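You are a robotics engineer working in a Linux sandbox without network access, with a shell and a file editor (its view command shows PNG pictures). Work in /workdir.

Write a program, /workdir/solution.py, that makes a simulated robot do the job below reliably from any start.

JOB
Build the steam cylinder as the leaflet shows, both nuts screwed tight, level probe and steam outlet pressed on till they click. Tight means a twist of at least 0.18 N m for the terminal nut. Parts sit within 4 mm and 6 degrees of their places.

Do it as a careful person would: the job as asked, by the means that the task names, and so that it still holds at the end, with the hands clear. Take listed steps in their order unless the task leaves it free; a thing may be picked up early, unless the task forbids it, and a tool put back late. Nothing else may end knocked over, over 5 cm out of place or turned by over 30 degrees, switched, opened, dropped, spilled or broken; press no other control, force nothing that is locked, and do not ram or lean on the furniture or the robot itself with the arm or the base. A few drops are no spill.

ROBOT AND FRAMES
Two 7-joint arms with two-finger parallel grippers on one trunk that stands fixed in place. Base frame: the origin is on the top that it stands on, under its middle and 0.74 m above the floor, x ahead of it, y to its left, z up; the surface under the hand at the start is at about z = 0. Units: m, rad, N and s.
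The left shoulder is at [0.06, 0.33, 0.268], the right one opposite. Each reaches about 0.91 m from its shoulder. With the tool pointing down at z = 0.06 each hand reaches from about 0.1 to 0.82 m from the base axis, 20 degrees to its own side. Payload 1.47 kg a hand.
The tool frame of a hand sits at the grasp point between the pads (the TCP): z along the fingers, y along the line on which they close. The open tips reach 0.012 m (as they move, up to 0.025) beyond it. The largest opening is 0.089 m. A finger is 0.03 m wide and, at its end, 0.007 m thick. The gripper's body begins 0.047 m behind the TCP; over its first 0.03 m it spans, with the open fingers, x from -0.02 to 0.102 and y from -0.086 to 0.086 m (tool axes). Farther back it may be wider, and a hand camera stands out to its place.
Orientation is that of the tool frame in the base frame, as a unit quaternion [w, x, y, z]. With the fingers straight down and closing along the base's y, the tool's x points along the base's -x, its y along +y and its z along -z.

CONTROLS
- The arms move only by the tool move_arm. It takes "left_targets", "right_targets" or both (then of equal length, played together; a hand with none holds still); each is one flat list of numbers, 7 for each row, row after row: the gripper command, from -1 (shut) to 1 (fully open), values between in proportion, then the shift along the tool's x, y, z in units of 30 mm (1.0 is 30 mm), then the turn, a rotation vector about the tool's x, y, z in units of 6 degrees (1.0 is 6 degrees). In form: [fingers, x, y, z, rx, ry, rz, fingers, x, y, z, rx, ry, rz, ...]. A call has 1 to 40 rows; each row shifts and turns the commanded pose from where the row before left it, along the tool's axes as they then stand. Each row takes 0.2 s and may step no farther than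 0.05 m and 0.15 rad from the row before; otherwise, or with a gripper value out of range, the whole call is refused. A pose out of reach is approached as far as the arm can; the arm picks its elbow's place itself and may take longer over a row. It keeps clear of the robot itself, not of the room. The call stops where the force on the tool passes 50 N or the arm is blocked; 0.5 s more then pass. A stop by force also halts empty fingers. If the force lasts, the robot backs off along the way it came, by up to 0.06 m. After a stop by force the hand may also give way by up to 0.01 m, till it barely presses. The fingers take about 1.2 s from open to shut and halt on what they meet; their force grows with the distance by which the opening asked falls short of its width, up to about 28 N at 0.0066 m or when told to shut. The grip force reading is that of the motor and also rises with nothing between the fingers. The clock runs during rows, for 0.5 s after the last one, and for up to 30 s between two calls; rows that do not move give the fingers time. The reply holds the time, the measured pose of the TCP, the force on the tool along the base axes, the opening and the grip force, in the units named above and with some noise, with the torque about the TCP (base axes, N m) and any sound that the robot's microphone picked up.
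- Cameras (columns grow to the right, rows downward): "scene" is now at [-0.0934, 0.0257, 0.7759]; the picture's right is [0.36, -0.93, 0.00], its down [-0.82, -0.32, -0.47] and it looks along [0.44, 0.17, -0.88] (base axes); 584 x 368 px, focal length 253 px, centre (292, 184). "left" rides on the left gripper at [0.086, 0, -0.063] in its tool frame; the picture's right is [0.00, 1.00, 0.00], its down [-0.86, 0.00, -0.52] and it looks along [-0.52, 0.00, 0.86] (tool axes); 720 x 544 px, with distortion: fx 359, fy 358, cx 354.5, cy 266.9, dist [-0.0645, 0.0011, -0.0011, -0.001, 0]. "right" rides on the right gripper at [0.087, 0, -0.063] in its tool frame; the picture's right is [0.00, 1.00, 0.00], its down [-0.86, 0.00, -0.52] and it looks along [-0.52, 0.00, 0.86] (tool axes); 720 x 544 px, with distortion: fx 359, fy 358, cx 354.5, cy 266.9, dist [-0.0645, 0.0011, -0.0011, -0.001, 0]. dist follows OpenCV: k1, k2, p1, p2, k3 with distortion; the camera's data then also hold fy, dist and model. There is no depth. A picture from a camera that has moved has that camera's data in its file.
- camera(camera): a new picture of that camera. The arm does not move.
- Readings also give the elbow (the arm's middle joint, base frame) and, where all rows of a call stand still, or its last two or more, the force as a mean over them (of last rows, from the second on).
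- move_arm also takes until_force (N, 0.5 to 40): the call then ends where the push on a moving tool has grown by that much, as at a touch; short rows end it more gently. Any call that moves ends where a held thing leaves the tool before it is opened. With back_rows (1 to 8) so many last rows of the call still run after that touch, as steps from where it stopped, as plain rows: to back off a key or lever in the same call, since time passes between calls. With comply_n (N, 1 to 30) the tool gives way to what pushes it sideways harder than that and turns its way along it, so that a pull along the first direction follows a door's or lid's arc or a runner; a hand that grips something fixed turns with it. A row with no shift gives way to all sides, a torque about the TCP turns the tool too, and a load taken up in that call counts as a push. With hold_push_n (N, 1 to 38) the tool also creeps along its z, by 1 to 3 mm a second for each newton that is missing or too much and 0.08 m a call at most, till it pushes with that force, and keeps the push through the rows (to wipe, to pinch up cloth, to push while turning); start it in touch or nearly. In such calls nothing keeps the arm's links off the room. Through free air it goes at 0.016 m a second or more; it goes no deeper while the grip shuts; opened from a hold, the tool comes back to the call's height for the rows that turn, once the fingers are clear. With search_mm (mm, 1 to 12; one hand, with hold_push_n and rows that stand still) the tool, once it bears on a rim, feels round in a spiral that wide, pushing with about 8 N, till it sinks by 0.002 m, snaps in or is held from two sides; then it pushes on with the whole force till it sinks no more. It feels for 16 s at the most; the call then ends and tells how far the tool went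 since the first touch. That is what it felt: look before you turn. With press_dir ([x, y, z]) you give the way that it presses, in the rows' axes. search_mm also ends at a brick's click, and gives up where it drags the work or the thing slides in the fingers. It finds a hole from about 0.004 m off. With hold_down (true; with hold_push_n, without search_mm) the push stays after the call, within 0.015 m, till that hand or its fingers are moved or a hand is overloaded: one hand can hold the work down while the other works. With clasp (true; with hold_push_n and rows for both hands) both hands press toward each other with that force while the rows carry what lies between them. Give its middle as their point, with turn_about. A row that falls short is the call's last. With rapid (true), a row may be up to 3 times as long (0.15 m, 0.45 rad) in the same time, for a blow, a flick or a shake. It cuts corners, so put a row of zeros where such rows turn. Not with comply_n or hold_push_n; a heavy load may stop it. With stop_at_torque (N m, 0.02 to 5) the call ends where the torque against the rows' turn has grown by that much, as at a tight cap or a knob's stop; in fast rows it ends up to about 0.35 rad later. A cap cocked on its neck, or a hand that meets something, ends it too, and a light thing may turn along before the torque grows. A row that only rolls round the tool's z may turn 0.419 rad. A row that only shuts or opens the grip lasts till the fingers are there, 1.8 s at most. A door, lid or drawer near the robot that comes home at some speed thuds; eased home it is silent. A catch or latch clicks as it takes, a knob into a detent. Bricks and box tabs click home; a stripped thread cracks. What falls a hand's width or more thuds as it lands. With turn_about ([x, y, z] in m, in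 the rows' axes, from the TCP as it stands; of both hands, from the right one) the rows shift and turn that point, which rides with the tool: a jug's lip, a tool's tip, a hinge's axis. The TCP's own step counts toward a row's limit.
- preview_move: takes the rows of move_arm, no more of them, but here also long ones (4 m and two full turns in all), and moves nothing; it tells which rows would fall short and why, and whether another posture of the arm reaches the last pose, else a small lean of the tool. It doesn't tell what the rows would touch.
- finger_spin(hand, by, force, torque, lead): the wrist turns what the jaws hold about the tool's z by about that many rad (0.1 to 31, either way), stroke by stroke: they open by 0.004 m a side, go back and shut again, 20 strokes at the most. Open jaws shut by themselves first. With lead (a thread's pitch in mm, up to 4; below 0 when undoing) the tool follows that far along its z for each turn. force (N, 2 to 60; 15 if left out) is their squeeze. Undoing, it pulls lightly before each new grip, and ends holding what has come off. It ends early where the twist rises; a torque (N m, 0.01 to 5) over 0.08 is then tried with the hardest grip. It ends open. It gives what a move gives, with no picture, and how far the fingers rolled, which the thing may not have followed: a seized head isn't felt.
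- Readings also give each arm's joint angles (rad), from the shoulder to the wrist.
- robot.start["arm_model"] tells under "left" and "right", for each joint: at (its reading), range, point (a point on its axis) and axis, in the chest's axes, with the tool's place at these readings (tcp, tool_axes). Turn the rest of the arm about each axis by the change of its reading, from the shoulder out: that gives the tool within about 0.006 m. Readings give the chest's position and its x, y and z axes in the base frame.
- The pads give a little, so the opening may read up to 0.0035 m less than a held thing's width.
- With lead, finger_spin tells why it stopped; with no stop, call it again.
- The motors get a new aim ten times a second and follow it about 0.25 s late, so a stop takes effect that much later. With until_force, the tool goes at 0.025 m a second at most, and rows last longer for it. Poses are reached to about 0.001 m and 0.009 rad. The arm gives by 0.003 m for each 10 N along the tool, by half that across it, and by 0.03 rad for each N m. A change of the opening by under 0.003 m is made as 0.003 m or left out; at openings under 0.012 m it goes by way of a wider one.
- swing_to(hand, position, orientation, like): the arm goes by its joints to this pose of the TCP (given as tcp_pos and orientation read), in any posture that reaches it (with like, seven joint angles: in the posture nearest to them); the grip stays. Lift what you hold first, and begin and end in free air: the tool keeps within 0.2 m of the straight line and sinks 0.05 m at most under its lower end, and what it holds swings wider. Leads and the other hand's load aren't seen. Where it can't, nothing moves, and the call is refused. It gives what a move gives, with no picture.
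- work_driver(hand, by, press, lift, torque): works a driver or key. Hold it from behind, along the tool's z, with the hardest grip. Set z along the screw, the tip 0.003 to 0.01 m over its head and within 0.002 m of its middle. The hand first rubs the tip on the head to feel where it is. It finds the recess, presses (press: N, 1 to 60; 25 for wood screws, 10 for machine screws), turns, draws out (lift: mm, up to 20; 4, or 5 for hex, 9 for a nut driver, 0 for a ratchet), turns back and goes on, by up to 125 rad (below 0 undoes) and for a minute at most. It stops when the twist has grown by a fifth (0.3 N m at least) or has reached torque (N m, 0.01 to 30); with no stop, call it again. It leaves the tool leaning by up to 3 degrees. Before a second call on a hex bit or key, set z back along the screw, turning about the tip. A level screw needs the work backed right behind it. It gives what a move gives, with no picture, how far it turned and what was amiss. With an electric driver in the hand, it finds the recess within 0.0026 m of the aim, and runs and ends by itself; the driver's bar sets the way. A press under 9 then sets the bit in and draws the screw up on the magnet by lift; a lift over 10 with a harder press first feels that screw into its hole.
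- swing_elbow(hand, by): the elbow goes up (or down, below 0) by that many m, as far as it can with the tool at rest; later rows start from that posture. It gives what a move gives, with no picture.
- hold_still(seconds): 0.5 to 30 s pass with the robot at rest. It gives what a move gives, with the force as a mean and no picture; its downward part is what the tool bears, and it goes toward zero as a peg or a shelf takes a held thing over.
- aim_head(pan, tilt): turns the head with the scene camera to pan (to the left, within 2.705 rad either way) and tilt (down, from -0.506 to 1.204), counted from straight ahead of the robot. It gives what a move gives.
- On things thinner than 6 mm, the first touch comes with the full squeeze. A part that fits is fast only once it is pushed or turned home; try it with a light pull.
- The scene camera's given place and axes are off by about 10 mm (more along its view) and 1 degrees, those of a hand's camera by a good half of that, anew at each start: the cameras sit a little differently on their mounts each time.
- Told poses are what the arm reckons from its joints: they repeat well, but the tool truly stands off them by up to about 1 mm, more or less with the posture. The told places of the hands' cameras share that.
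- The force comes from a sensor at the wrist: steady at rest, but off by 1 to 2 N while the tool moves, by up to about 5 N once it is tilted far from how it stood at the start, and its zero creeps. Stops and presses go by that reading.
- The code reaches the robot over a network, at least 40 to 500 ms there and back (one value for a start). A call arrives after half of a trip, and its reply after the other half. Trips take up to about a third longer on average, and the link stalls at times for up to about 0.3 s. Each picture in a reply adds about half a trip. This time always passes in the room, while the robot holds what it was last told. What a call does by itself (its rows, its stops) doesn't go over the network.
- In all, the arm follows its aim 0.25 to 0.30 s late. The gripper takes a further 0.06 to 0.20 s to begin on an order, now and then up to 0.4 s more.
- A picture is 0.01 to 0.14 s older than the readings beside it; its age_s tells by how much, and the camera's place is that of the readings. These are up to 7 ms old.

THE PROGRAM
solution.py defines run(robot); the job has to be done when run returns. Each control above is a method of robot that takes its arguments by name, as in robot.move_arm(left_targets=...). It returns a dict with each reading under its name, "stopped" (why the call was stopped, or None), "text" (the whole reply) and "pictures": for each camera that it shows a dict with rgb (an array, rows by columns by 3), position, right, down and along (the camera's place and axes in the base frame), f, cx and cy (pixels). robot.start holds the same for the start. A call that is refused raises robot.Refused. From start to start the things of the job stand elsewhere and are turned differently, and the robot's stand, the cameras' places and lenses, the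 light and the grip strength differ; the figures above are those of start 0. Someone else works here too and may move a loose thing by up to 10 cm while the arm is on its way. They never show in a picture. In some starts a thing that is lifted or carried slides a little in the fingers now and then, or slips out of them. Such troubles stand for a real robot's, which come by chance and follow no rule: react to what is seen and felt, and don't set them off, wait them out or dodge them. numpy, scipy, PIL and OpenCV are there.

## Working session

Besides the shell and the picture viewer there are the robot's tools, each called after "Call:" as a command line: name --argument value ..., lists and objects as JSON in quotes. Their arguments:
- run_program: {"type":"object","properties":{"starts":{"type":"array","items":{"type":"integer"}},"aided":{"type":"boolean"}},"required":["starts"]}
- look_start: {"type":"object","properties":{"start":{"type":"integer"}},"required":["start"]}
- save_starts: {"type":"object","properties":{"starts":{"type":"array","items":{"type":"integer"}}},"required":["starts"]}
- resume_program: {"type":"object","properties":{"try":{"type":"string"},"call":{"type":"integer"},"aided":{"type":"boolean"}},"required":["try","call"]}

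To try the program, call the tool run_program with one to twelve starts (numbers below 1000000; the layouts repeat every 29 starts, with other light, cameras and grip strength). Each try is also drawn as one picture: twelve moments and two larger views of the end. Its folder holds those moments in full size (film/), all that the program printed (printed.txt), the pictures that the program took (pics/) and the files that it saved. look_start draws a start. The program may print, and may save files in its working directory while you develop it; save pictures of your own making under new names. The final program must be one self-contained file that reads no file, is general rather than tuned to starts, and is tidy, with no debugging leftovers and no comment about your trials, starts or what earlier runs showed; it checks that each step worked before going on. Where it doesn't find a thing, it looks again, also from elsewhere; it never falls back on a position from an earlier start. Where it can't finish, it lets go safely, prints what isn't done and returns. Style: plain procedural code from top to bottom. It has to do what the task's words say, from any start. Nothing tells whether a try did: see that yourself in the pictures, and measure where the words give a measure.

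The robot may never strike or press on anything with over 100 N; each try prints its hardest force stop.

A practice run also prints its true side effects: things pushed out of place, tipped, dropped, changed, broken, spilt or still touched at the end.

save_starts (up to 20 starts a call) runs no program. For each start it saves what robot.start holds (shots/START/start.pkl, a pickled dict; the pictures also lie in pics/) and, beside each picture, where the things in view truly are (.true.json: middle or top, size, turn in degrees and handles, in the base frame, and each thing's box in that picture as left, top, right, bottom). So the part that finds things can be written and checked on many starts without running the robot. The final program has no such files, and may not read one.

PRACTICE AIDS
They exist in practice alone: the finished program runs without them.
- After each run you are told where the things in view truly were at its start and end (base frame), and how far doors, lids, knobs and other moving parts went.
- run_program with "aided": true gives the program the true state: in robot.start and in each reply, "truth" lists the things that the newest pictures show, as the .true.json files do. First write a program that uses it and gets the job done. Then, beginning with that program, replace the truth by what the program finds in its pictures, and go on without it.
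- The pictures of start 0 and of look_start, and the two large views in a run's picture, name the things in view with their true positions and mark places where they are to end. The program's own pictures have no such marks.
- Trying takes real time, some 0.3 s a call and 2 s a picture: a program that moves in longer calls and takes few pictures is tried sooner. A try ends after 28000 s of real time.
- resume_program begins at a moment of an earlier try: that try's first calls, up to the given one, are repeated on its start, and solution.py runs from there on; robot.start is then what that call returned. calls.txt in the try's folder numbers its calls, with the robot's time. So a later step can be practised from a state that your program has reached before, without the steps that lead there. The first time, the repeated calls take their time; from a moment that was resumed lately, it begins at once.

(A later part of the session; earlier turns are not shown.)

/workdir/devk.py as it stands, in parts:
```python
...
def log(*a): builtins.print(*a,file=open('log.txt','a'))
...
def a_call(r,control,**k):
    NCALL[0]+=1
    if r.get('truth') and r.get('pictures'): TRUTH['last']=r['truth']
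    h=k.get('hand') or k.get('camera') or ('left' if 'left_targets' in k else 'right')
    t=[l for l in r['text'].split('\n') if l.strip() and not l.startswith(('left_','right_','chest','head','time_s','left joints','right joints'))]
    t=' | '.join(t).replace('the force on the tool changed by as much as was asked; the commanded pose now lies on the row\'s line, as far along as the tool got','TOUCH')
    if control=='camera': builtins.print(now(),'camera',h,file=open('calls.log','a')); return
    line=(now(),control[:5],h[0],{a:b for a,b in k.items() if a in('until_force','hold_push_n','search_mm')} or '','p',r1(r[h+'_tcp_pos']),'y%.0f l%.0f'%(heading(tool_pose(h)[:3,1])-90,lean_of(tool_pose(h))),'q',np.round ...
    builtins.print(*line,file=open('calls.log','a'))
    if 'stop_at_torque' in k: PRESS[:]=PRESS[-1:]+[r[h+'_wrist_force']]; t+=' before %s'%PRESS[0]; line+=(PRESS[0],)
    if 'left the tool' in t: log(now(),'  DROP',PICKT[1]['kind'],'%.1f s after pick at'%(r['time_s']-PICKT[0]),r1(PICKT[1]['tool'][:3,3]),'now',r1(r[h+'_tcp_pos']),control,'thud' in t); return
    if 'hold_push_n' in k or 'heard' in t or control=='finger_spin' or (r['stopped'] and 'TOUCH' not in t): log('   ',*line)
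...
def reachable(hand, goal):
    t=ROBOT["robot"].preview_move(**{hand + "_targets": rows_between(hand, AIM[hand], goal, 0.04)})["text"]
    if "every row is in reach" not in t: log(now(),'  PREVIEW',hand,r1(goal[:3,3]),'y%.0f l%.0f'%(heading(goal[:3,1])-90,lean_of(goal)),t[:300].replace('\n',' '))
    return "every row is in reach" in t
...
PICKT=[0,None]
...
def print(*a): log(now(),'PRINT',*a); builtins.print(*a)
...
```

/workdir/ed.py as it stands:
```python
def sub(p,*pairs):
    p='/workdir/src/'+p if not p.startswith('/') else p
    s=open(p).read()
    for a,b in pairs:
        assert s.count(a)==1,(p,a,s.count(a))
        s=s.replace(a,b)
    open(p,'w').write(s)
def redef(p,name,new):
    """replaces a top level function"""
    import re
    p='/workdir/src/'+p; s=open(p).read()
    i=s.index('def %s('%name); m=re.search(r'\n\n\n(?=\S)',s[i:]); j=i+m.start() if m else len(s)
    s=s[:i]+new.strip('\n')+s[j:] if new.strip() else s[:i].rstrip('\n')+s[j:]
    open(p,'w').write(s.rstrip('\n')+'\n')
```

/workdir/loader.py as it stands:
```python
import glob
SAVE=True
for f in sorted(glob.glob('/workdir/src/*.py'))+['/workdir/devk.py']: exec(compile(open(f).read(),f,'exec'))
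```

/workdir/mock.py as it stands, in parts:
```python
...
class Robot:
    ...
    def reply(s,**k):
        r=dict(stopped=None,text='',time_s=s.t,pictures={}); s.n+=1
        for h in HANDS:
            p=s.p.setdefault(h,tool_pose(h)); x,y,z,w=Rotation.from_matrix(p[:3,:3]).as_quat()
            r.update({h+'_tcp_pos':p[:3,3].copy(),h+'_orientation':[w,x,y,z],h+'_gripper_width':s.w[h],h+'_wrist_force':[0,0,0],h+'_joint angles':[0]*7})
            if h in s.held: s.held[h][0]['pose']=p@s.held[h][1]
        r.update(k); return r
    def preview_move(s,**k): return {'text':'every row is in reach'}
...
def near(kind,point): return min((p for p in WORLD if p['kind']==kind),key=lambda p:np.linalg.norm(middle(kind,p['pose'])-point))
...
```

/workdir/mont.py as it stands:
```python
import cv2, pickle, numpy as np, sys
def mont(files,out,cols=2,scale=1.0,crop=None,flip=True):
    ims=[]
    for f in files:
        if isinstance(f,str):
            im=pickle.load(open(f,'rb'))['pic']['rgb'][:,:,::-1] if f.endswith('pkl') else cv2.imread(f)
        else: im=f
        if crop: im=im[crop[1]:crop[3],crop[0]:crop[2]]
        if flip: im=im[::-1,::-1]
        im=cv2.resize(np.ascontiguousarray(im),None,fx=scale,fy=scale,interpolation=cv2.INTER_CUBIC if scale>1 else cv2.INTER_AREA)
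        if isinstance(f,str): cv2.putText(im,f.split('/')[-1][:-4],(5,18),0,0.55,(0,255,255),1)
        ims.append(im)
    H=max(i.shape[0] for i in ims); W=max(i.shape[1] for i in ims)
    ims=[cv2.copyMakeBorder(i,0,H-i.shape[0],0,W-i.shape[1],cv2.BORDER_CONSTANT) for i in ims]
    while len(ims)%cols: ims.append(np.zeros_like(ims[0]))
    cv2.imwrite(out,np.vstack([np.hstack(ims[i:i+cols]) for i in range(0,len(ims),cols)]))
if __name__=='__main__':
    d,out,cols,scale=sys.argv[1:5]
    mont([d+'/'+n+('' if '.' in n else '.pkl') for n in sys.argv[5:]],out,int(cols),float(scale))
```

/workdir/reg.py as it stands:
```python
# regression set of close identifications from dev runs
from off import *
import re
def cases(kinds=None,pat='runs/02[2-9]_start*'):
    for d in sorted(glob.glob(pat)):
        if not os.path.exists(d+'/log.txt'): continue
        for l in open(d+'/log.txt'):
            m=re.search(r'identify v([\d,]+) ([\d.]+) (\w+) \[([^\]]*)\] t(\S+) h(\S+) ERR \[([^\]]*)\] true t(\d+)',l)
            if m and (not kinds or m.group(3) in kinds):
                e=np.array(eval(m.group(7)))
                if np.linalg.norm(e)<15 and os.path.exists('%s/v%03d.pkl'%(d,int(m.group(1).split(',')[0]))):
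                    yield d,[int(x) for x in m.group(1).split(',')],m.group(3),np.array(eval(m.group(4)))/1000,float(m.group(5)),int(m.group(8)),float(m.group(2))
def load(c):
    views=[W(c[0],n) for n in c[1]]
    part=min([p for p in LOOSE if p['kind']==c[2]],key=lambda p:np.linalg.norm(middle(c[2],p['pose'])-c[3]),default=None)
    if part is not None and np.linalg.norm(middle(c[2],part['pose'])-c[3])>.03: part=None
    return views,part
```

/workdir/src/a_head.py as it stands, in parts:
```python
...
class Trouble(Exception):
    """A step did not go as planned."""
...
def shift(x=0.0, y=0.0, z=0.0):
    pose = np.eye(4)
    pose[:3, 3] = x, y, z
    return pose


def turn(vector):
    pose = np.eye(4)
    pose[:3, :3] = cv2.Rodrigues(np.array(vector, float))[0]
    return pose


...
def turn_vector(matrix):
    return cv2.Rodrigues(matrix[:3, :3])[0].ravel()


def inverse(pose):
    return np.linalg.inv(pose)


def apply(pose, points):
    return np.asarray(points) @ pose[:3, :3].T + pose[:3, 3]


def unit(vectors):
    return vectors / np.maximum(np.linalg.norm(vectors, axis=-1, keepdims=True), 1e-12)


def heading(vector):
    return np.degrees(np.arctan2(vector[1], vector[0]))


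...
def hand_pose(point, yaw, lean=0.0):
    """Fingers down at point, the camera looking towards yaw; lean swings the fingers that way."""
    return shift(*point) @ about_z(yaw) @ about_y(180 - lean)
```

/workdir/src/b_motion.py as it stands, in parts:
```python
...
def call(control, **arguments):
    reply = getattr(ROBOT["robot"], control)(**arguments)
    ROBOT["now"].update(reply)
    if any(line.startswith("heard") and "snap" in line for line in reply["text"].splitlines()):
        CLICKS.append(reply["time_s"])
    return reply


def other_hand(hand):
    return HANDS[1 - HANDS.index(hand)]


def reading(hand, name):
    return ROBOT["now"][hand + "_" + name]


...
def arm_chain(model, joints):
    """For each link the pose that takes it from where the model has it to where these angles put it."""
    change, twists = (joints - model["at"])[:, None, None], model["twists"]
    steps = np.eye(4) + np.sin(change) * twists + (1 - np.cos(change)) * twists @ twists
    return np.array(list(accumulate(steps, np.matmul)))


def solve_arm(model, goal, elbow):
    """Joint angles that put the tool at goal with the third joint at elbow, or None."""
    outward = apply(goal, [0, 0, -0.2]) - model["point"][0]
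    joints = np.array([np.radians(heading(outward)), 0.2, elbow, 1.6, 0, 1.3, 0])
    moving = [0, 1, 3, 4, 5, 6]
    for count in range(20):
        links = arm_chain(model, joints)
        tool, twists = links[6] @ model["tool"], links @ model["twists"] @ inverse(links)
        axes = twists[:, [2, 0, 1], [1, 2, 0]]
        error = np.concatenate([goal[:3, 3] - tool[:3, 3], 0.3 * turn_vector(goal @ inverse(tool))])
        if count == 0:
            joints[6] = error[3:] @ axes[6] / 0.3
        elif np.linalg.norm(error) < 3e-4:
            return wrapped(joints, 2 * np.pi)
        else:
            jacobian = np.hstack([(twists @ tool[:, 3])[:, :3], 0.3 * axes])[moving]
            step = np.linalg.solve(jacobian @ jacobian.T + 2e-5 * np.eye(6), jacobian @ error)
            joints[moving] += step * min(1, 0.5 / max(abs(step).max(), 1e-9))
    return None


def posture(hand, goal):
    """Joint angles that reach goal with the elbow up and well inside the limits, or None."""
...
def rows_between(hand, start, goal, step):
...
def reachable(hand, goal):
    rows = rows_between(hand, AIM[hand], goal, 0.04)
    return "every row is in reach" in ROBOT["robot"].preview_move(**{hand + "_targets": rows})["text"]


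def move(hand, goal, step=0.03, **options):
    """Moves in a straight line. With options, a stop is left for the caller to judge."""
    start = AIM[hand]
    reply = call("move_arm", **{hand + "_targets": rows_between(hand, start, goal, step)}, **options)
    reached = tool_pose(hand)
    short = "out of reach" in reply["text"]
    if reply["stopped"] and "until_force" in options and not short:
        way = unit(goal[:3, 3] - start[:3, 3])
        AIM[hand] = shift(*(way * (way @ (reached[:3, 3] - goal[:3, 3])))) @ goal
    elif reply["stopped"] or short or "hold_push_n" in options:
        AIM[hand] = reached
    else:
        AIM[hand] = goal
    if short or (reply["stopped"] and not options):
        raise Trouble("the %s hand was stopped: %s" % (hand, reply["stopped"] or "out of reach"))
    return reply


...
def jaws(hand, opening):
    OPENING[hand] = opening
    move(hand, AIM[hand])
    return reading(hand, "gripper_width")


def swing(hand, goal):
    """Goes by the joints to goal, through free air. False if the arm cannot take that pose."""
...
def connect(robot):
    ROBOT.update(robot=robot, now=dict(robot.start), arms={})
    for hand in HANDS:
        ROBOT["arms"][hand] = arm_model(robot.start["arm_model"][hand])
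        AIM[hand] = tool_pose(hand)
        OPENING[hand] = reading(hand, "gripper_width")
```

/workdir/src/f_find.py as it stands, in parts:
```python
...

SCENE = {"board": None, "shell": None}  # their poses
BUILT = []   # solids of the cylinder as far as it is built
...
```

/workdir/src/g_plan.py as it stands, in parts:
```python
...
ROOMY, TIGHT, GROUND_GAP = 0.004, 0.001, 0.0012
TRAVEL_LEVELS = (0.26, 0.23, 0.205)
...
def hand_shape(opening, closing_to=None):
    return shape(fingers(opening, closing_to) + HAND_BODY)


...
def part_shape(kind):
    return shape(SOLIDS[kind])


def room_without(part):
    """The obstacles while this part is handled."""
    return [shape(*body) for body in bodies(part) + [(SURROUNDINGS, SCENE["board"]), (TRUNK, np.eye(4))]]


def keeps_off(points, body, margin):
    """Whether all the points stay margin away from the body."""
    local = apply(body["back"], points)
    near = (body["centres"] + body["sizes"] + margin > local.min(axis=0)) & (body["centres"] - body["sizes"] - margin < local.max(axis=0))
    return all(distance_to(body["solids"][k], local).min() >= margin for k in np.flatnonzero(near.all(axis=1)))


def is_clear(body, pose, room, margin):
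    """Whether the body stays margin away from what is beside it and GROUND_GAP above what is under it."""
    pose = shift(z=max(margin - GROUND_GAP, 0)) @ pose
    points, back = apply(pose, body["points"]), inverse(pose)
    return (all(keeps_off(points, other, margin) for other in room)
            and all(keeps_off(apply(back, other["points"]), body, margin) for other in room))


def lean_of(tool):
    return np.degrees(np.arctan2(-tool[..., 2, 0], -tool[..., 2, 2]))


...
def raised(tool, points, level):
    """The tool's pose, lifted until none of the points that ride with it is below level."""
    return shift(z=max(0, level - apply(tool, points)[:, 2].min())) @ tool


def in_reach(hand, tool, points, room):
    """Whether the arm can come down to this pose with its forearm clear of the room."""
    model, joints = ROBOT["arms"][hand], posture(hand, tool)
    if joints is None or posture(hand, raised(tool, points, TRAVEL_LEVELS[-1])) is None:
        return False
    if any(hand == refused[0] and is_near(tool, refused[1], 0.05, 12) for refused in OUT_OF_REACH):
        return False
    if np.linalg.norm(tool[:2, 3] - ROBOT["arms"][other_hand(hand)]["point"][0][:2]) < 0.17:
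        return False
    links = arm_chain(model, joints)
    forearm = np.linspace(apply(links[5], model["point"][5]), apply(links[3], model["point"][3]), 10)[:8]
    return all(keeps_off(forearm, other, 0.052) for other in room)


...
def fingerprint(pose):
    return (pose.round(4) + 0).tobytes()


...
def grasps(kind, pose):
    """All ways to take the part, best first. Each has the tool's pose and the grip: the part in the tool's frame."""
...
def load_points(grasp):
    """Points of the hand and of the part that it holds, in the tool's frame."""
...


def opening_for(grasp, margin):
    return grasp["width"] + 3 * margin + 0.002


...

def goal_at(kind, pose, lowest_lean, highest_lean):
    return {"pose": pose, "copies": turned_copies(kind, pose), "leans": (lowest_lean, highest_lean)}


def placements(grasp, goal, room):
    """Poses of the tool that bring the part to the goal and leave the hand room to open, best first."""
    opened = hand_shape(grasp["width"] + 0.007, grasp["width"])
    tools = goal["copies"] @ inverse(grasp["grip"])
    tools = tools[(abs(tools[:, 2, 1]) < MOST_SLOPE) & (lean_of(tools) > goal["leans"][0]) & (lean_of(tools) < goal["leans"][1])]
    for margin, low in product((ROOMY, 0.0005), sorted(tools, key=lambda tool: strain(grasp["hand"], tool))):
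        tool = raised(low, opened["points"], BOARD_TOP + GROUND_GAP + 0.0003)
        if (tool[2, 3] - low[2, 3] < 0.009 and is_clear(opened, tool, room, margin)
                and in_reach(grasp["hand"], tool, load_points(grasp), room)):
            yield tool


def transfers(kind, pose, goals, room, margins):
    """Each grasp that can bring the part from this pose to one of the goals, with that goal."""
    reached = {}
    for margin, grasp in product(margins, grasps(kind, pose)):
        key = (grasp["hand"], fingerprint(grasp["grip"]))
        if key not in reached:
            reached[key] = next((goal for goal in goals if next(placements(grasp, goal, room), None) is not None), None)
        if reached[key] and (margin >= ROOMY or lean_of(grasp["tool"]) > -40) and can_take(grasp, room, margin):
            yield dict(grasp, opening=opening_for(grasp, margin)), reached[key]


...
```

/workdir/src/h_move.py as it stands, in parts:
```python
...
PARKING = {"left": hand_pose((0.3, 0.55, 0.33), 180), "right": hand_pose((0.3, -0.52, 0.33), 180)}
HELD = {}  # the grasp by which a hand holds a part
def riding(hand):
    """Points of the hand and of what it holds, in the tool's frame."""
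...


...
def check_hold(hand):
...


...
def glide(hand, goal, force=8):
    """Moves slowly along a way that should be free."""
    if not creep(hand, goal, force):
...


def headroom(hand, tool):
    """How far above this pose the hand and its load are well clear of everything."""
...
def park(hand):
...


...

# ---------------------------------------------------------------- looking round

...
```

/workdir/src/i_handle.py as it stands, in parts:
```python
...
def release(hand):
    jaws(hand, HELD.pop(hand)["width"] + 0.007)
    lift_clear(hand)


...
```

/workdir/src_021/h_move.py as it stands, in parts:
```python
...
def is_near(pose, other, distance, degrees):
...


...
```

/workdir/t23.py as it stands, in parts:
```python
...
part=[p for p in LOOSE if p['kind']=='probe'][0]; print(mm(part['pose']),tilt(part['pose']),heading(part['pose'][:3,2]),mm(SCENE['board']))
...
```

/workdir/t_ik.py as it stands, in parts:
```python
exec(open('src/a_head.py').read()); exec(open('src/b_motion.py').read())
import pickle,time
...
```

View /workdir/o.png

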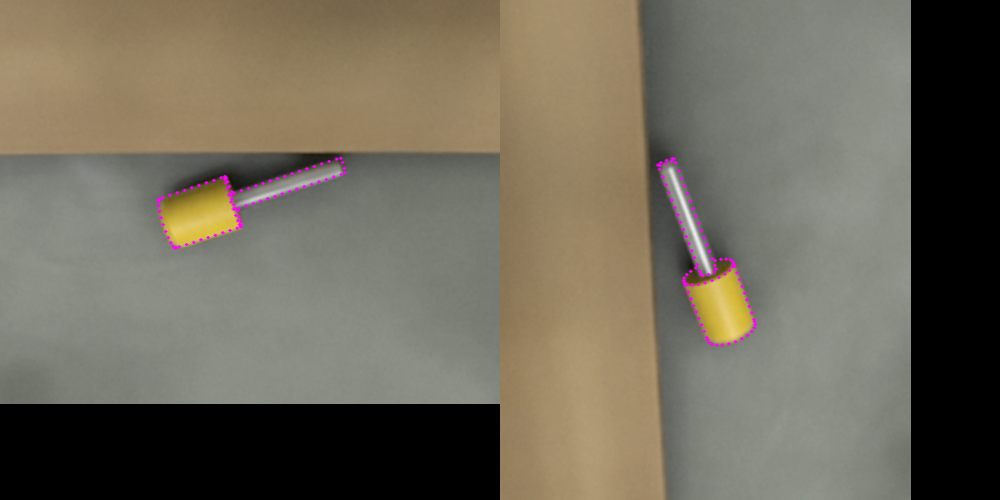

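```bash
cd /workdir && cat >> t23.py <<'E'
print()
for g in grasps('probe',part['pose']):
    if is_clear(hand_shape(opening_for(g, TIGHT), g["width"]), g["tool"], room, TIGHT):
        h=g['hand']; m=ROBOT['arms'][h]; print(h,[None if j is None else np.degrees(j).round().tolist() for j in (solve_arm(m,g['tool'],0),posture(h,g['tool']),posture(h,raised(g['tool'],load_points(g),.205)))])
        j=posture(h,g['tool'])
        if j is not None:
            links = arm_chain(m, j); fa = np.linspace(apply(links[5], m["point"][5]), apply(links[3], m["point"][3]), 10)[:8]; print([keeps_off(fa,o,.052) for o in room], np.hypot(fa[:,0],fa[:,1]).min())
print(np.degrees(ROBOT['arms']['right']['range']).round().T); print(np.degrees(ROBOT['arms']['left']['range']).round().T)
E
python3 t23.py | tail -22; grep -h "PREVIEW\|NOSWING" runs/02[23]*/log.txt | cut -c17-230 | sed 's/; no clear.*//' | sort | uniq | head -70
```

```text
left 0.016 y-250 l0 [ 8.   0.  23.6] True True False
left 0.016 y-250 l0 [ 8.   0.  24.3] True True False
left 0.016 y-70 l-0 [-8.   0.  23.6] True True False
right 0.016 y-70 l-0 [-8.   0.  23.6] True True False
left 0.016 y-70 l-0 [-8.   0.  24.3] True True False
right 0.016 y-70 l-0 [-8.   0.  24.3] True True False
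right 0.016 y-250 l0 [ 8.   0.  23.6] True True False
right 0.016 y-250 l0 [ 8.   0.  24.3] True True False

left [[-90.0, -160.0, 0.0, 130.0, 149.0, 151.0, -7.0], None, None]
left [[-90.0, -160.0, 0.0, 130.0, 149.0, 152.0, -7.0], None, None]
left [[-90.0, -160.0, 0.0, 130.0, 149.0, 151.0, 173.0], [54.0, 20.0, 29.0, 129.0, -38.0, 42.0, -138.0], None]
[True, True, True, True, True] 0.12286172036942178
right [[65.0, -19.0, 0.0, 178.0, -47.0, 15.0, 0.0], None, [79.0, -57.0, 0.0, 161.0, -14.0, 69.0, -27.0]]
left [[-90.0, -160.0, 0.0, 130.0, 149.0, 152.0, 173.0], None, None]
right [[66.0, -20.0, 0.0, 179.0, -46.0, 15.0, 0.0], None, [79.0, -57.0, 0.0, 161.0, -14.0, 69.0, -27.0]]
right [[65.0, -19.0, 0.0, 178.0, -47.0, 15.0, -180.0], None, [79.0, -57.0, 0.0, 161.0, -14.0, 69.0, 153.0]]
right [[66.0, -20.0, 0.0, 179.0, -46.0, 15.0, -180.0], None, [79.0, -57.0, 0.0, 161.0, -14.0, 69.0, 153.0]]
[[-175. -116. -175.   -3. -175.  -95. -175.]
 [ 175.  118.  175.  181.  175.  178.  175.]]
[[-175. -116. -175.   -3. -175.  -95. -175.]
 [ 175.  118.  175.  181.  175.  178.  175.]]
   NOSWING left [133.0, -127.5, 230.0] y45 l0
   NOSWING left [133.0, -127.5, 230.0] y90 l0
   NOSWING left [133.0, -127.5, 255.0] y-225 l0
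   NOSWING left [133.0, -127.5, 255.0] y45 l0
   NOSWING left [133.0, -127.5, 255.0] y90 l0
   NOSWING left [133.0, -127.5, 285.0] y-225 l0
   NOSWING left [133.0, -127.5, 285.0] y45 l0
   NOSWING left [133.0, -127.5, 285.0] y90 l0
   NOSWING left [150.5, -160.6, 230.0] y-180 l0
   NOSWING left [150.5, -160.6, 230.0] y-225 l0
   NOSWING left [150.5, -160.6, 230.0] y-45 l0
   NOSWING left [150.5, -160.6, 230.0] y0 l0
   NOSWING left [150.5, -160.6, 230.0] y45 l0
   NOSWING left [150.5, -160.6, 255.0] y-180 l0
   NOSWING left [150.5, -160.6, 255.0] y-225 l0
   NOSWING left [150.5, -160.6, 255.0] y-45 l0
   NOSWING left [150.5, -160.6, 255.0] y0 l0
   NOSWING left [150.5, -160.6, 255.0] y45 l0
   NOSWING left [150.5, -160.6, 285.0] y-180 l0
   NOSWING left [150.5, -160.6, 285.0] y-225 l0
   NOSWING left [150.5, -160.6, 285.0] y-45 l0
   NOSWING left [150.5, -160.6, 285.0] y0 l0
   NOSWING left [150.5, -160.6, 285.0] y45 l0
   NOSWING left [155.6, -163.3, 230.0] y-207 l0
   NOSWING left [155.6, -163.3, 255.0] y-207 l0
   NOSWING left [155.6, -163.3, 285.0] y-207 l0
   NOSWING left [156.2, -157.2, 230.0] y18 l0
   NOSWING left [156.2, -157.2, 255.0] y18 l0
   NOSWING left [156.2, -157.2, 285.0] y18 l0
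   NOSWING left [156.3, -161.3, 230.0] y-192 l-0
   NOSWING left [156.3, -161.3, 255.0] y-192 l-0
   NOSWING left [156.3, -161.3, 285.0] y-192 l-0
   NOSWING left [160.4, -110.3, 288.6] y90 l-20
   NOSWING left [160.4, -151.3, 230.0] y-225 l0
   NOSWING left [160.4, -151.3, 230.0] y-45 l0
   NOSWING left [160.4, -151.3, 230.0] y45 l0
   NOSWING left [160.4, -151.3, 255.0] y-225 l0
   NOSWING left [160.4, -151.3, 255.0] y-45 l0
   NOSWING left [160.4, -151.3, 255.0] y45 l0
   NOSWING left [160.4, -151.3, 285.0] y-225 l0
   NOSWING left [160.4, -151.3, 285.0] y-45 l0
   NOSWING left [160.4, -151.3, 285.0] y45 l0
   NOSWING left [172.3, -140.0, 230.0] y45 l0
   NOSWING left [172.3, -140.0, 255.0] y45 l0
   NOSWING left [172.3, -140.0, 285.0] y45 l0
   NOSWING left [300.0, 550.0, 330.0] y-180 l0
   NOSWING left [442.0, -278.2, 261.6] y0 l15
   NOSWING left [442.0, -278.2, 291.6] y0 l15
   NOSWING left [448.5, -228.7, 264.2] y45 l0
   NOSWING left [448.5, -228.7, 294.2] y45 l0
   NOSWING left [450.1, -225.4, 260.5] y-150 l15
   NOSWING left [450.1, -225.4, 290.5] y-150 l15
   NOSWING left [459.9, -174.3, 258.6] y-165 l22
   NOSWING left [459.9, -174.3, 288.6] y-165 l22
   NOSWING right [132.1, 73.2, 228.3] y76 l-68
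   NOSWING right [132.1, 73.2, 253.3] y76 l-68
   NOSWING right [132.1, 73.2, 283.3] y76 l-68
   NOSWING right [223.5, 229.5, 230.0] y0 l0
   NOSWING right [223.5, 229.5, 255.0] y0 l0
   NOSWING right [223.5, 229.5, 285.0] y0 l0
   NOSWING right [225.1, 179.7, 285.0] y-90 l0
   NOSWING right [231.1, 47.8, 228.3] y-261 l-68
   NOSWING right [231.1, 47.8, 253.3] y-261 l-68
   NOSWING right [231.1, 47.8, 283.3] y-261 l-68
   NOSWING right [303.3, 197.4, 288.8] y-81 l22
   NOSWING right [303.3, 197.4, 318.8] y-81 l22
   NOSWING right [305.4, 196.1, 287.8] y-85 l22
   NOSWING right [305.4, 196.1, 317.8] y-85 l22
   NOSWING right [305.6, 196.3, 287.4] y-89 l22
   NOSWING right [305.6, 196.3, 317.4] y-89 l22
```

```bash
cd /workdir && cat > t24.py <<'E'
from off import *
import re
st=pickle.load(open('shots/0/start.pkl','rb'))
class R: start=st
connect(R)
Q={'l':[],'r':[]}
for f in glob.glob('runs/02[0-3]*/calls.log'):
    for l in open(f):
        m=re.search(r'(\w+) ([lr]) .*?p \[([^\]]*)\] y(\S+) l(\S+) q \[([^\]]*)\]',l)
        if m: Q[m.group(2)].append(eval(m.group(3))+eval(m.group(6)))
for h in 'lr':
    q=np.array(Q[h]); print(h,len(q),'min',q.min(0),'\nmax',q.max(0)); print(np.sort(q[:,6])[:60:5])
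seen=set()
for f in glob.glob('runs/02[0-3]*/log.txt'):
    for l in open(f):
        m=re.search(r'(NOSWING|PREVIEW) (\w+) \[([^\]]*)\] y(\S+) l(\S+)(.*)',l)
        if m:
            p=np.array(eval(m.group(3)))/1000; key=(m.group(1),m.group(2),tuple((p[:2]*50).round()))
            if key in seen: continue
            seen.add(key)
            j=posture(m.group(2),hand_pose(p,float(m.group(4)),float(m.group(5))))
            print(m.group(1)[0],m.group(2),(p*1000).round(),m.group(4),m.group(5),None if j is None else np.degrees(j).round().astype(int),re.findall(r'row \d+: ([^;]*)',m.group(6))[:1])
m=ROBOT['arms']['left']; print(m['point'],m['axis'],m['at'],sep='\n')
E
python3 t24.py
```

```text
l 5445 min [ 130.5 -293.1   25.5  -44.   -76.   -58.    21.   -49.    15.  -176. ] 
max [635.  551.7 410.7 102.   67.   27.  175.   66.  123.  170. ]
[21. 32. 40. 42. 49. 50. 56. 56. 57. 58. 60. 61.]
r 5488 min [  89.7 -521.7   25.7  -40.   -81.   -94.    18.  -136.     1.  -169. ] 
max [522.4 284.2 413.1 174.   74.   19.  174.  106.  158.  175. ]
[18. 22. 32. 33. 35. 36. 37. 38. 38. 40. 40. 42.]
N right [306. 196. 317.] -89 22 None []
P right [307. 198. 289.] -89 22 None ['the arm is stretched']
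N right [ 466. -158.  283.] 44 -68 None []
N right [370. 178. 306.] -184 33 None []
P left [ 207. -243.  126.] 45 -20 [ 71  24   0 106  26  44 -82] ['the arm would meet the other arm']
N right [355. 231. 374.] -120 -0 None []
N right [224. 230. 285.] 0 0 [  74   21    0   80    0   79 -106] []
N right [352. 279. 287.] -112 0 None []
P right [355. 280. 285.] -113 0 None ['the arm is stretched']
N right [231.  48. 283.] -261 -68 [ 80  41   0  64 -27 138 152] []
P left [ 150. -161.  125.] 90 0 [ 80  13   0 119   0  48 -10] ['the arm would meet the other arm']
N left [ 150. -161.  285.] -225 0 [ 80   4   0 103   0  73  35] []
N left [ 460. -174.  289.] -165 22 None []
P left [ 460. -175.  289.] -165 22 None ['the arm is stretched']
N right [319. 191. 319.] -141 22 None []
N right [ 470. -157.  283.] 45 -68 None []
P right [ 471. -157.  286.] 45 -68 None ['the arm is stretched']
N left [ 160. -110.  289.] 90 -20 [ 75 -19   0 133   7  47 -19] []
N right [132.  73. 283.] 76 -68 [  65   53   29   46   -5  151 -160] []
P right [129.  62.  29.] 76 0 [  50   11   29  144  -12   27 -168] ['joint 1 at its end (1 is at the shoulder)']
N right [346. 192. 306.] -54 33 None []
N right [225. 180. 285.] -90 0 [ 72  11   0  94   0  75 -18] []
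N left [300. 550. 330.] -180 0 [-43 -30   0 128   0  82 -43] []
N left [ 450. -225.  290.] -150 15 None []
P left [ 450. -226.  288.] -150 15 None ['the arm is stretched']
N right [353. 146. 306.] -83 33 None []
P right [353. 147. 289.] -82 33 None ['the arm is stretched']
P left [ 172. -140.  140.] 90 0 [ 77   9   0 122   0  50 -13] ['the arm would meet the other arm']
N left [ 172. -140.  285.] 45 0 [ 77   1   0 106   0  73 -58] []
N right [321. 189. 318.] -145 22 None []
N right [370. 180. 305.] -179 33 None []
N left [ 442. -278.  292.] 0 15 None []
P left [ 442. -279.  288.] 0 15 None ['the arm is stretched']
N left [ 133. -128.  285.] 90 0 [ 81  -3   0 111   0  72  -9] []
P left [ 133. -128.  285.] -225 0 [ 81  -3   0 111   0  72  36] ['the arm would meet the other arm']
N right [365.  94. 305.] -126 33 None []
N left [ 448. -229.  294.] 45 0 None []
P left [ 448. -228.  285.] 44 0 None ['the arm is stretched']
[[ 0.06  0.33  0.27]
 [ 0.06  0.33  0.27]
 [-0.01  0.5   0.5 ]
 [ 0.03  0.47  0.53]
 [ 0.29  0.25  0.6 ]
 [ 0.29  0.25  0.6 ]
 [ 0.34  0.19  0.51]]
[[ 0.    0.   -1.  ]
 [ 0.93  0.37  0.  ]
 [ 0.22 -0.57 -0.79]
 [ 0.68  0.67 -0.29]
 [-0.7   0.71 -0.  ]
 [ 0.71  0.7   0.  ]
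 [ 0.   -0.    1.  ]]
[ 1.2  -0.66 -0.5   2.17 -0.3   1.58 -2.35]
```

```bash
cd /workdir && cat > solution.py <<'E'
exec(open('/workdir/loader.py').read())
def run(robot):
    connect(robot)
    def pv(h,g):
        t=robot.preview_move(**{h+'_targets':rows_between(h,AIM[h],g,0.04)})['text']
        return '.' if 'every row is in reach' in t else 'X' if 'other arm' in t else 'T' if 'trunk' in t or 'body' in t else 's' if 'stretched' in t else (log(t[:200]),'?')[1]
    park('left')
    for P in ((0.3,-0.52,0.33,180),(0.2,-0.72,0.4,120),(0.06,-0.68,0.45,90)):
        park('left')
        log('park',P,swing('right',hand_pose(P[:3],P[3])),np.degrees(reading('right','joint angles')).round(),reading('right','elbow'))
        for yaw in (45,135):
            swing('left',hand_pose((0.28,-0.05,0.285),yaw))
            for x in (0.12,0.16,0.2,0.24):
                log(yaw,x,' '.join(''.join(pv('left',hand_pose((x,y,z),yaw)) for z in (0.285,0.04)) for y in (-0.05,-0.1,-0.15,-0.2,-0.25)))
E
```

```text
(no output)
```

Call:
run_program --starts '[0]'

```text
start 0: the program ran to its end; ended at 97 s after 252 calls; force stops 0; side effects: none; picture: runs/025_start0/film.png
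truly, at the start (base frame, m): tall strainer middle [0.457, -0.158, 0.066], turned 125.0 degrees; electrode middle [0.43, 0.018, 0.092], turned -90.0 degrees; electrode middle [0.43, -0.047, 0.092], turned -90.0 degrees; spacer bar middle [0.225, 0.18, 0.027], turned -90.0 degrees; rim gasket middle [0.27, 0.37, 0.025], turned -90.0 degrees; cylinder lid middle [0.44, 0.37, 0.024], turned -90.0 degrees; sealing washer middle [0.32, 0.02, 0.024], turned -90.0 degrees; sealing washer middle [0.32, -0.04, 0.024], turned -90.0 degrees; terminal nut middle [0.197, 0.081, 0.019], turned -178.0 degrees; terminal nut middle [0.278, -0.028, 0.019], turned -131.0 degrees; level probe middle [0.197, -0.082, 0.02], turned 41.0 degrees; steam outlet middle [0.209, -0.143, 0.027], turned 124.0 degrees; cylinder shell middle [0.355, 0.18, 0.081], turned -90.0 degrees; cylinder kit board middle [0.355, 0.18, 0.024], turned -90.0 degrees; blue work t-shirt middle [0.358, -0.358, 0.048], its own corners (two of the hem, then the upper outer ends) [[0.349, -0.265, 0.009], [0.377, -0.369, 0.006], [0.228, -0.278, 0.016], [0.417, -0.289, 0.005]], the middle of its top edge [0.325, -0.467, 0.009], 12% lying open; cylinder leaflet middle [0.642, 0.385, 0.133], turned -90.0 degrees
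truly, at the end (base frame, m): tall strainer middle [0.457, -0.158, 0.066], turned 125.0 degrees; electrode middle [0.43, 0.018, 0.092], turned -90.0 degrees; electrode middle [0.43, -0.047, 0.092], turned -90.0 degrees; spacer bar middle [0.225, 0.18, 0.027], turned -90.0 degrees; rim gasket middle [0.27, 0.37, 0.025], turned -90.0 degrees; cylinder lid middle [0.44, 0.37, 0.024], turned -90.0 degrees; sealing washer middle [0.32, 0.02, 0.024], turned -90.0 degrees; sealing washer middle [0.32, -0.04, 0.024], turned -90.0 degrees; terminal nut middle [0.197, 0.081, 0.019], turned -178.0 degrees; terminal nut middle [0.278, -0.028, 0.019], turned -131.0 degrees; level probe middle [0.197, -0.082, 0.02], turned 41.0 degrees; steam outlet middle [0.209, -0.143, 0.027], turned 124.0 degrees; cylinder shell middle [0.355, 0.18, 0.081], turned -90.0 degrees; cylinder kit board middle [0.355, 0.18, 0.024], turned -90.0 degrees; blue work t-shirt middle [0.358, -0.358, 0.048], its own corners (two of the hem, then the upper outer ends) [[0.349, -0.265, 0.009], [0.377, -0.369, 0.006], [0.228, -0.278, 0.016], [0.417, -0.289, 0.005]], the middle of its top edge [0.325, -0.467, 0.009], 12% lying open; white laundry tote middle [0.335, -0.366, 0.038], turned -180.0 degrees
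```

```bash
cd /workdir && cp loader.py solution.py; cat runs/025_start0/log.txt | cut -c1-220
```

```text
park (0.3, -0.52, 0.33, 180) True [-40. -34.   1. 131.   1.  83. -39.] [-0.031, -0.2521, 0.541]
45 0.12 .. X. X. XX XX
45 0.16 .. .. X. XX XX
45 0.2 .. .. .. X. .T
45 0.24 .. .. .. .. ..
135 0.12 .. .. X. XX XX
135 0.16 .. .. X. XX XX
135 0.2 .. .. .. X. XX
135 0.24 .. .. .. .. ..
park (0.2, -0.72, 0.4, 120) True [-68. -10.  -2. 100.  -0.  91. -10.] [0.0579, -0.3301, 0.5661]
45 0.12 .. .. .. XT XX
45 0.16 .. .. X. XT XX
45 0.2 .. .. X. X. XX
45 0.24 .. .. .. X. X.
135 0.12 .. .. .. X. XX
135 0.16 .. .. .. X. XX
135 0.2 .. .. .. X. XX
135 0.24 .. .. .. .. X.
park (0.06, -0.68, 0.45, 90) True [-87. -20.  -2. 100.  -1. 100.   1.] [0.0551, -0.2801, 0.561]
45 0.12 .. .. X. XT XX
45 0.16 .. .. X. XT XX
45 0.2 .. .. X. X. XT
45 0.24 .. .. .. X. X.
135 0.12 .. .. .. X. XX
135 0.16 .. .. .. X. XX
135 0.2 .. .. .. X. XX
135 0.24 .. .. .. X. X.
```

```bash
cd /workdir && grep -B8 -A4 "cannot get out" runs/023_start112/log.txt | cut -c1-250; grep "#54[6-9] \|#55[0-9] " runs/023_start112/calls.log | cut -c1-220; awk '$2>1265 && $2<1285' runs/023_start112/calls.txt
```

```text
1226.5   74 #528   seated v98,99 0.56 dz 0.6 nut [356.4, 130.6, 174.6] t1.9 h1 ERR [1.4, 0.6, 0.6] true t0 y107
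1226.5   74 #528 STEP 10 probe
1237.4   75 #535   identify v100,101 0.44 probe [211.5, -32.6, 20.3] t90.0 h91 ERR [0.5, -0.6, 0.3] true t90 y0
1237.4   77 #535   grasp left y-269 l0 [211.1, -14.6, 38.5] w 0.016 open 0.0300 pad [0.0, 0.0, 18.4]
1248.3   77 #540   follow v102 0.43 d [-0.1, -0.1, -0.0] probe [211.5, -32.7, 20.0] t90.0 h91 ERR [0.5, -0.7, -0.0] true t90 y0
1253.0   77 #542   lay down at [414.1, -211.8, 20.0] t90
1261.9   78 #547   grip v103 0.38 d [0.0, -0.8, -0.3] [-0.0, 0.0, 0.6] w 0.0156 probe [434.7, -193.2, 50.0] t90.1 h44 ERR [-0.3, -1.2, 2.0] true t88 y-54 PRIOR  [-0.7, -0.7, 2.2] 
1271.8   78 #552   NOSWING left [300.0, 550.0, 330.0] y-180 l0
1271.8   78 #552 PRINT Trying again: the left hand cannot get out of the way
1271.8   78 #552 STEP 10 probe
1278.9   78 #557   review v104,105 [355.6, 180.5, 0.4] 0.8  [[0.355, 0.18, 0.081]]
1278.9   78 #557   seated v104,105 0.05 None
1297.0   80 #567   leads probe ['0.29 [447.4, -180.3, 19.9]']
1261.9   78 #546 move_ l  p [447.1, -180.0, 68.1] y45 l-0 q [51, 43, 2, 82, -1, 55, -82] F [0.3, -0.1, -0.2] w 0.0156 
1261.9   78 #547 camera left
1263.8   78 #548 move_ l {'until_force': 8} p [446.6, -179.1, 53.0] y45 l-0 q [51, 44, 2, 82, -2, 53, -81] F [0.2, -0.4, -0.2] w 0.0156 
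1266.3   78 #549 move_ l {'until_force': 3} p [446.7, -179.2, 39.5] y45 l-0 q [51, 45, 2, 83, -2, 52, -81] F [0.0, -0.2, 0.0] w 0.0156 stopped in row 9 (left hand): TOUCH
1267.3   78 #550 move_ l  p [446.6, -179.2, 39.4] y46 l-0 q [51, 45, 2, 83, -2, 52, -81] F [0.0, -0.1, -0.2] w 0.0236 
1269.8   78 #551 move_ l {'until_force': 15} p [446.0, -178.9, 84.6] y46 l-0 q [51, 41, 3, 82, -2, 57, -80] F [0.1, -0.2, -0.2] w 0.0236 
1271.8   78 #552 move_ l  p [445.5, -179.1, 283.9] y46 l-0 q [50, 36, 5, 57, -3, 87, -80] F [0.2, -0.3, -0.6] w 0.0236 
1274.3   78 #553 swing l  p [307.3, 180.1, 309.6] y-225 l-0 q [30, -38, 1, 136, 1, 81, -14] F [0.2, -0.5, -0.3] w 0.0236 
1276.2   78 #554 move_ l  p [307.5, 180.0, 309.5] y-225 l-0 q [30, -38, 1, 136, 1, 81, -15] F [0.1, -0.4, -0.4] w 0.0883 
1276.2   78 #555 camera left
1278.9   78 #556 swing l  p [307.8, 179.5, 310.2] y-135 l-0 q [32, -37, 0, 136, 0, 81, 76] F [0.1, -0.4, -0.4] w 0.0883 
1278.9   78 #557 camera left
1285.2   78 #558 swing l  p [360.3, 259.5, 310.3] y0 l-20 q [13, -16, -3, 118, 3, 98, -169] F [0.0, -0.1, -0.7] w 0.0883 
1285.2   79 #559 camera left
717 1266.3 s move_arm
718 1267.3 s move_arm
719 1267.4 s preview_move
720 1269.8 s move_arm
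721 1271.8 s move_arm
722 1274.3 s swing_to
723 1276.2 s move_arm
724 1276.2 s camera
725 1278.9 s swing_to
726 1279.0 s camera
```

```bash
cd /workdir && cp -r src src_023
python3 - <<'E'
from ed import *
sub('b_motion.py',
("joints = np.array([np.radians(heading(outward)), 0.2, elbow, 1.6, 0, 1.3, 0])","joints = np.array([np.radians(heading(outward)) * model[\"axis\"][0, 2], 0.2, elbow, 1.6, 0, 1.3, 0])"))
redef('b_motion.py','rows_between','''
def poses_between(start, goal, step):
    """Poses along the straight way, both ends included, at most step apart."""
    travel, spin = goal[:3, 3] - start[:3, 3], turn_vector(inverse(start) @ goal)
    count = int(np.clip(np.ceil(max(np.linalg.norm(travel) / step, np.linalg.norm(spin) / 0.13)), 1, 40))
    return [shift(*(travel * share)) @ start @ turn(spin * share) for share in np.linspace(0, 1, count + 1)]


def rows_to(hand, goal, step):
    """The arguments for move_arm that take the hand straight to goal."""
    poses, rows = poses_between(AIM[hand], goal, step), []
    for before, after in zip(poses, poses[1:]):
        change = inverse(before) @ after
        rows += [np.clip(2 * OPENING[hand] / FULL_OPENING - 1, -1, 1), *change[:3, 3] / 0.03, *turn_vector(change) / np.radians(6)]
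    return {hand + "_targets": [float(value) for value in rows]}
''')
sub('b_motion.py',
('''    rows = rows_between(hand, AIM[hand], goal, 0.04)
    return "every row is in reach" in ROBOT["robot"].preview_move(**{hand + "_targets": rows})["text"]''',
'''    return "every row is in reach" in ROBOT["robot"].preview_move(**rows_to(hand, goal, 0.04))["text"]'''),
('''call("move_arm", **{hand + "_targets": rows_between(hand, start, goal, step)}, **options)''','''call("move_arm", **rows_to(hand, goal, step), **options)'''))
sub('/workdir/devk.py',('''ROBOT["robot"].preview_move(**{hand + "_targets": rows_between(hand, AIM[hand], goal, 0.04)})''','''ROBOT["robot"].preview_move(**rows_to(hand, goal, 0.04))'''),
("if 'left the tool' in t: log(","if 'left the tool' in t and PICKT[1]: log("))
E
python3 - <<'E'
import cv2,numpy as np
for a in (1e-3,1e-4,2e-5,1e-5,1e-6):
    print(a,cv2.Rodrigues(cv2.Rodrigues(np.array([a,0,0.]))[0])[0].ravel())
E
grep -n "TRAVEL_LEVELS\|headroom(" src/*.py devk.py mock.py
```

```text
0.001 [0.001 0.    0.   ]
0.0001 [9.99999997e-05 0.00000000e+00 0.00000000e+00]
2e-05 [2.00000008e-05 0.00000000e+00 0.00000000e+00]
1e-05 [0. 0. 0.]
1e-06 [0. 0. 0.]
src/g_plan.py:39:TRAVEL_LEVELS = (0.26, 0.23, 0.205)
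src/g_plan.py:102:    if joints is None or posture(hand, raised(tool, points, TRAVEL_LEVELS[-1])) is None:
src/h_move.py:36:def headroom(hand, tool):
src/h_move.py:38:    if apply(tool, riding(hand))[:, 2].min() > TRAVEL_LEVELS[1]:
src/h_move.py:51:    for level in TRAVEL_LEVELS:
src/h_move.py:57:            if slow := min(climb, headroom(hand, AIM[hand])):
src/h_move.py:83:        if not any(swing(hand, raised(goal, riding(hand), level)) for level in TRAVEL_LEVELS):
src/h_move.py:92:    slow = headroom(hand, goal)
```

```bash
cd /workdir && python3 - <<'E'
from ed import *
sub('f_find.py',('SCENE = {"board": None, "shell": None}  # their poses','SCENE = {"board": shift(z=-2), "shell": shift(z=-2)}  # their poses; far out of the way until they are found'))
sub('g_plan.py',("TRAVEL_LEVELS = (0.26, 0.23, 0.205)","TRAVEL_LEVEL, OVER_STUDS = 0.26, 0.205"),
("raised(tool, points, TRAVEL_LEVELS[-1])","raised(tool, points, OVER_STUDS)"),("[:2]) < 0.17:","[:2]) < 0.19:"),
('''    for margin, low in product((ROOMY, 0.0005), sorted(tools,''','''    if is_flimsy(grasp):
        tools = [tool for tool in tools if is_near(tool, grasp["tool"], 0.06, 95)]
    for margin, low in product((ROOMY, 0.0005), sorted(tools,'''),
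('''key = (grasp["hand"], fingerprint(grasp["grip"]))''','''key = (grasp["hand"], fingerprint(grasp["grip"]), is_flimsy(grasp) and fingerprint(grasp["tool"]))'''),
('''def goal_at(''','''def is_flimsy(grasp):
    """Whether only a corner of the pads holds a nut; that is good for turning it over on the spot, but not for carrying it."""
    return grasp["kind"] == "nut" and lean_of(grasp["tool"]) < -50


def goal_at('''))
s=open('src/h_move.py').read()
i=s.index('def headroom('); j=s.index('# ---------------------------------------------------------------- looking round')
s=s[:i]+'''def is_free(hand, pose, room, margin):
    """Whether the hand, with its load or at any opening, stays margin away from the room and twice that above it."""
    pose = shift(z=-2 * margin) @ pose
    if hand not in HELD:
        return is_clear(hand_shape(FULL_OPENING, 0), pose, room, margin)
    return (is_clear(hand_shape(HELD[hand]["width"]), pose, room, margin)
            and is_clear(part_shape(HELD[hand]["kind"]), pose @ HELD[hand]["grip"], room, margin))


def hover_over(hand, tool):
    """The lowest pose straight above this one from which the way up is free."""
    room, hover = room_without(None), raised(tool, riding(hand), TRAVEL_LEVEL)
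    for height in np.arange(0, hover[2, 3] - tool[2, 3], 0.015)[::-1]:
        if not is_free(hand, shift(z=height) @ tool, room, 0.012):
            break
        hover = shift(z=height) @ tool
    return hover


def tops(hand, tool):
    """Poses at travelling height: straight above this one, then drawn in towards the shoulder."""
    inward = unit(ROBOT["arms"][hand]["point"][0][:2] - tool[:2, 3])
    return [shift(*(distance * inward)) @ raised(tool, riding(hand), TRAVEL_LEVEL) for distance in (0, 0.06, 0.12)]


def is_at(hand, goal):
    return is_near(AIM[hand], goal, 0.0005, 0.1)


def go_straight(hand, goal):
    """Moves briskly to goal if the straight way is free and in reach. True if the hand is there."""
    if not is_at(hand, goal):
        room = room_without(None)
        if not (all(is_free(hand, pose, room, 0.006) for pose in poses_between(AIM[hand], goal, 0.02)[1:-1]) and reachable(hand, goal)):
            return False
        move(hand, goal)
        check_hold(hand)
    return True


def keeps_posture(hand, goal):
    """Whether all joints turn smoothly on the straight way to goal."""
    joints = [reading(hand, "joint angles")] + [posture(hand, pose) for pose in poses_between(AIM[hand], goal, 0.03)]
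    return all(angles is not None for angles in joints) and abs(np.diff(joints, axis=0)).max() < 0.5


def travel(hand, goal):
    """Swings to goal, in two legs if it is too far for one. True if the hand is there."""
    back = (AIM[hand] - goal)[:3, 3]
    halfway = raised(shift(*(back / 2)) @ goal, riding(hand), TRAVEL_LEVEL)
    arrived = swing(hand, goal) or (np.linalg.norm(back) > 0.4 and swing(hand, halfway) and swing(hand, goal))
    check_hold(hand)
    return arrived


def rise(hand):
    """Rises slowly while things are near."""
    hover = hover_over(hand, AIM[hand])
    if not is_at(hand, hover):
        glide(hand, hover, 15)


def lift_clear(hand):
    """Rises until the hand and its load are above everything on the board."""
    rise(hand)
    if not any(go_straight(hand, top) for top in tops(hand, AIM[hand])):
        raise Trouble("the %s hand cannot rise" % hand)


def park(hand):
    if not is_at(hand, PARKING[hand]):
        lift_clear(hand)
        if not travel(hand, PARKING[hand]):
            raise Trouble("the %s hand cannot get out of the way" % hand)


def approach(hand, goal, opening):
    """Brings the hand to goal from above, with this opening. False if the arm cannot get there."""
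    park(other_hand(hand))
    rise(hand)
    hover = hover_over(hand, goal)
    if not (np.linalg.norm((AIM[hand] - goal)[:2, 3]) < 0.09 and keeps_posture(hand, hover) and go_straight(hand, hover)):
        lift_clear(hand)
        if not any(travel(hand, top) and go_straight(hand, hover) for top in tops(hand, goal)):
            return False
    if opening != OPENING[hand]:
        jaws(hand, opening)
    if not is_at(hand, goal):
        if not reachable(hand, goal):
            return False
        glide(hand, goal)
    return True


'''+s[j:]
open('src/h_move.py','w').write(s)
sub('i_handle.py',('''    jaws(hand, HELD.pop(hand)["width"] + 0.007)
    lift_clear(hand)''','''    jaws(hand, HELD.pop(hand)["width"] + 0.007)
    rise(hand)'''))
sub('/workdir/mock.py',("h+'_joint angles':[0]*7","h+'_joint angles':(lambda j:[0]*7 if j is None else j)(posture(h,p))"))
E
grep -n "lift_clear" src/[ij]*.py; time python3 mock.py 12 dev; cat allmock.sh
```

```text
src/i_handle.py:88:        lift_clear(hand)
src/j_build.py:118:    lift_clear(hand)
src/j_build.py:142:    lift_clear(hand)
     58   3s strainer left y-210 l0 w13
     98   6s electrode left y-180 l0 w6
    145   8s electrode right y-180 l0 w6
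    198  12s bar right y-90 l-30 w26
    236  14s bar right y-90 l0 w26
    285  16s gasket left y-225 l0 w8
    325  19s lid left y-180 l0 w24
    370  21s washer left y-225 l0 w24
    417  24s washer right y-135 l0 w24
    465  27s nut right y-120 l0 w26
    504  29s nut left y-124 l0 w0
    682  44s nut left y-211 l0 w26
    717  59s nut left y-255 l-68 w26
    751  61s nut left y-260 l-68 w26
    784  63s nut left y-162 l0 w26
    815  65s nut left y-139 l0 w0
    994  69s probe right y-89 l15 w16
   1027  71s probe right y45 l-68 w16
   1097  81s outlet left y-181 l0 w23
   1139  84s outlet right y45 l-68 w23
The steam cylinder is built.
layout 12 robot time 1205 calls 540 cpu 86
seq 0 28 | xargs -P2 -I{} sh -c 'python3 mock.py {} > /tmp/mock{}.txt 2>&1'
for i in $(seq 0 28); do echo "$(tail -1 /tmp/mock$i.txt) picks $(grep -c ' w[1-9]' /tmp/mock$i.txt) $(grep -h -E 'Trying|Stopped|Not done|Error' /tmp/mock$i.txt | head -2 | tr '\n' ' ')"; done
real	1m25.781s
user	1m25.479s
sys	0m0.415s
```

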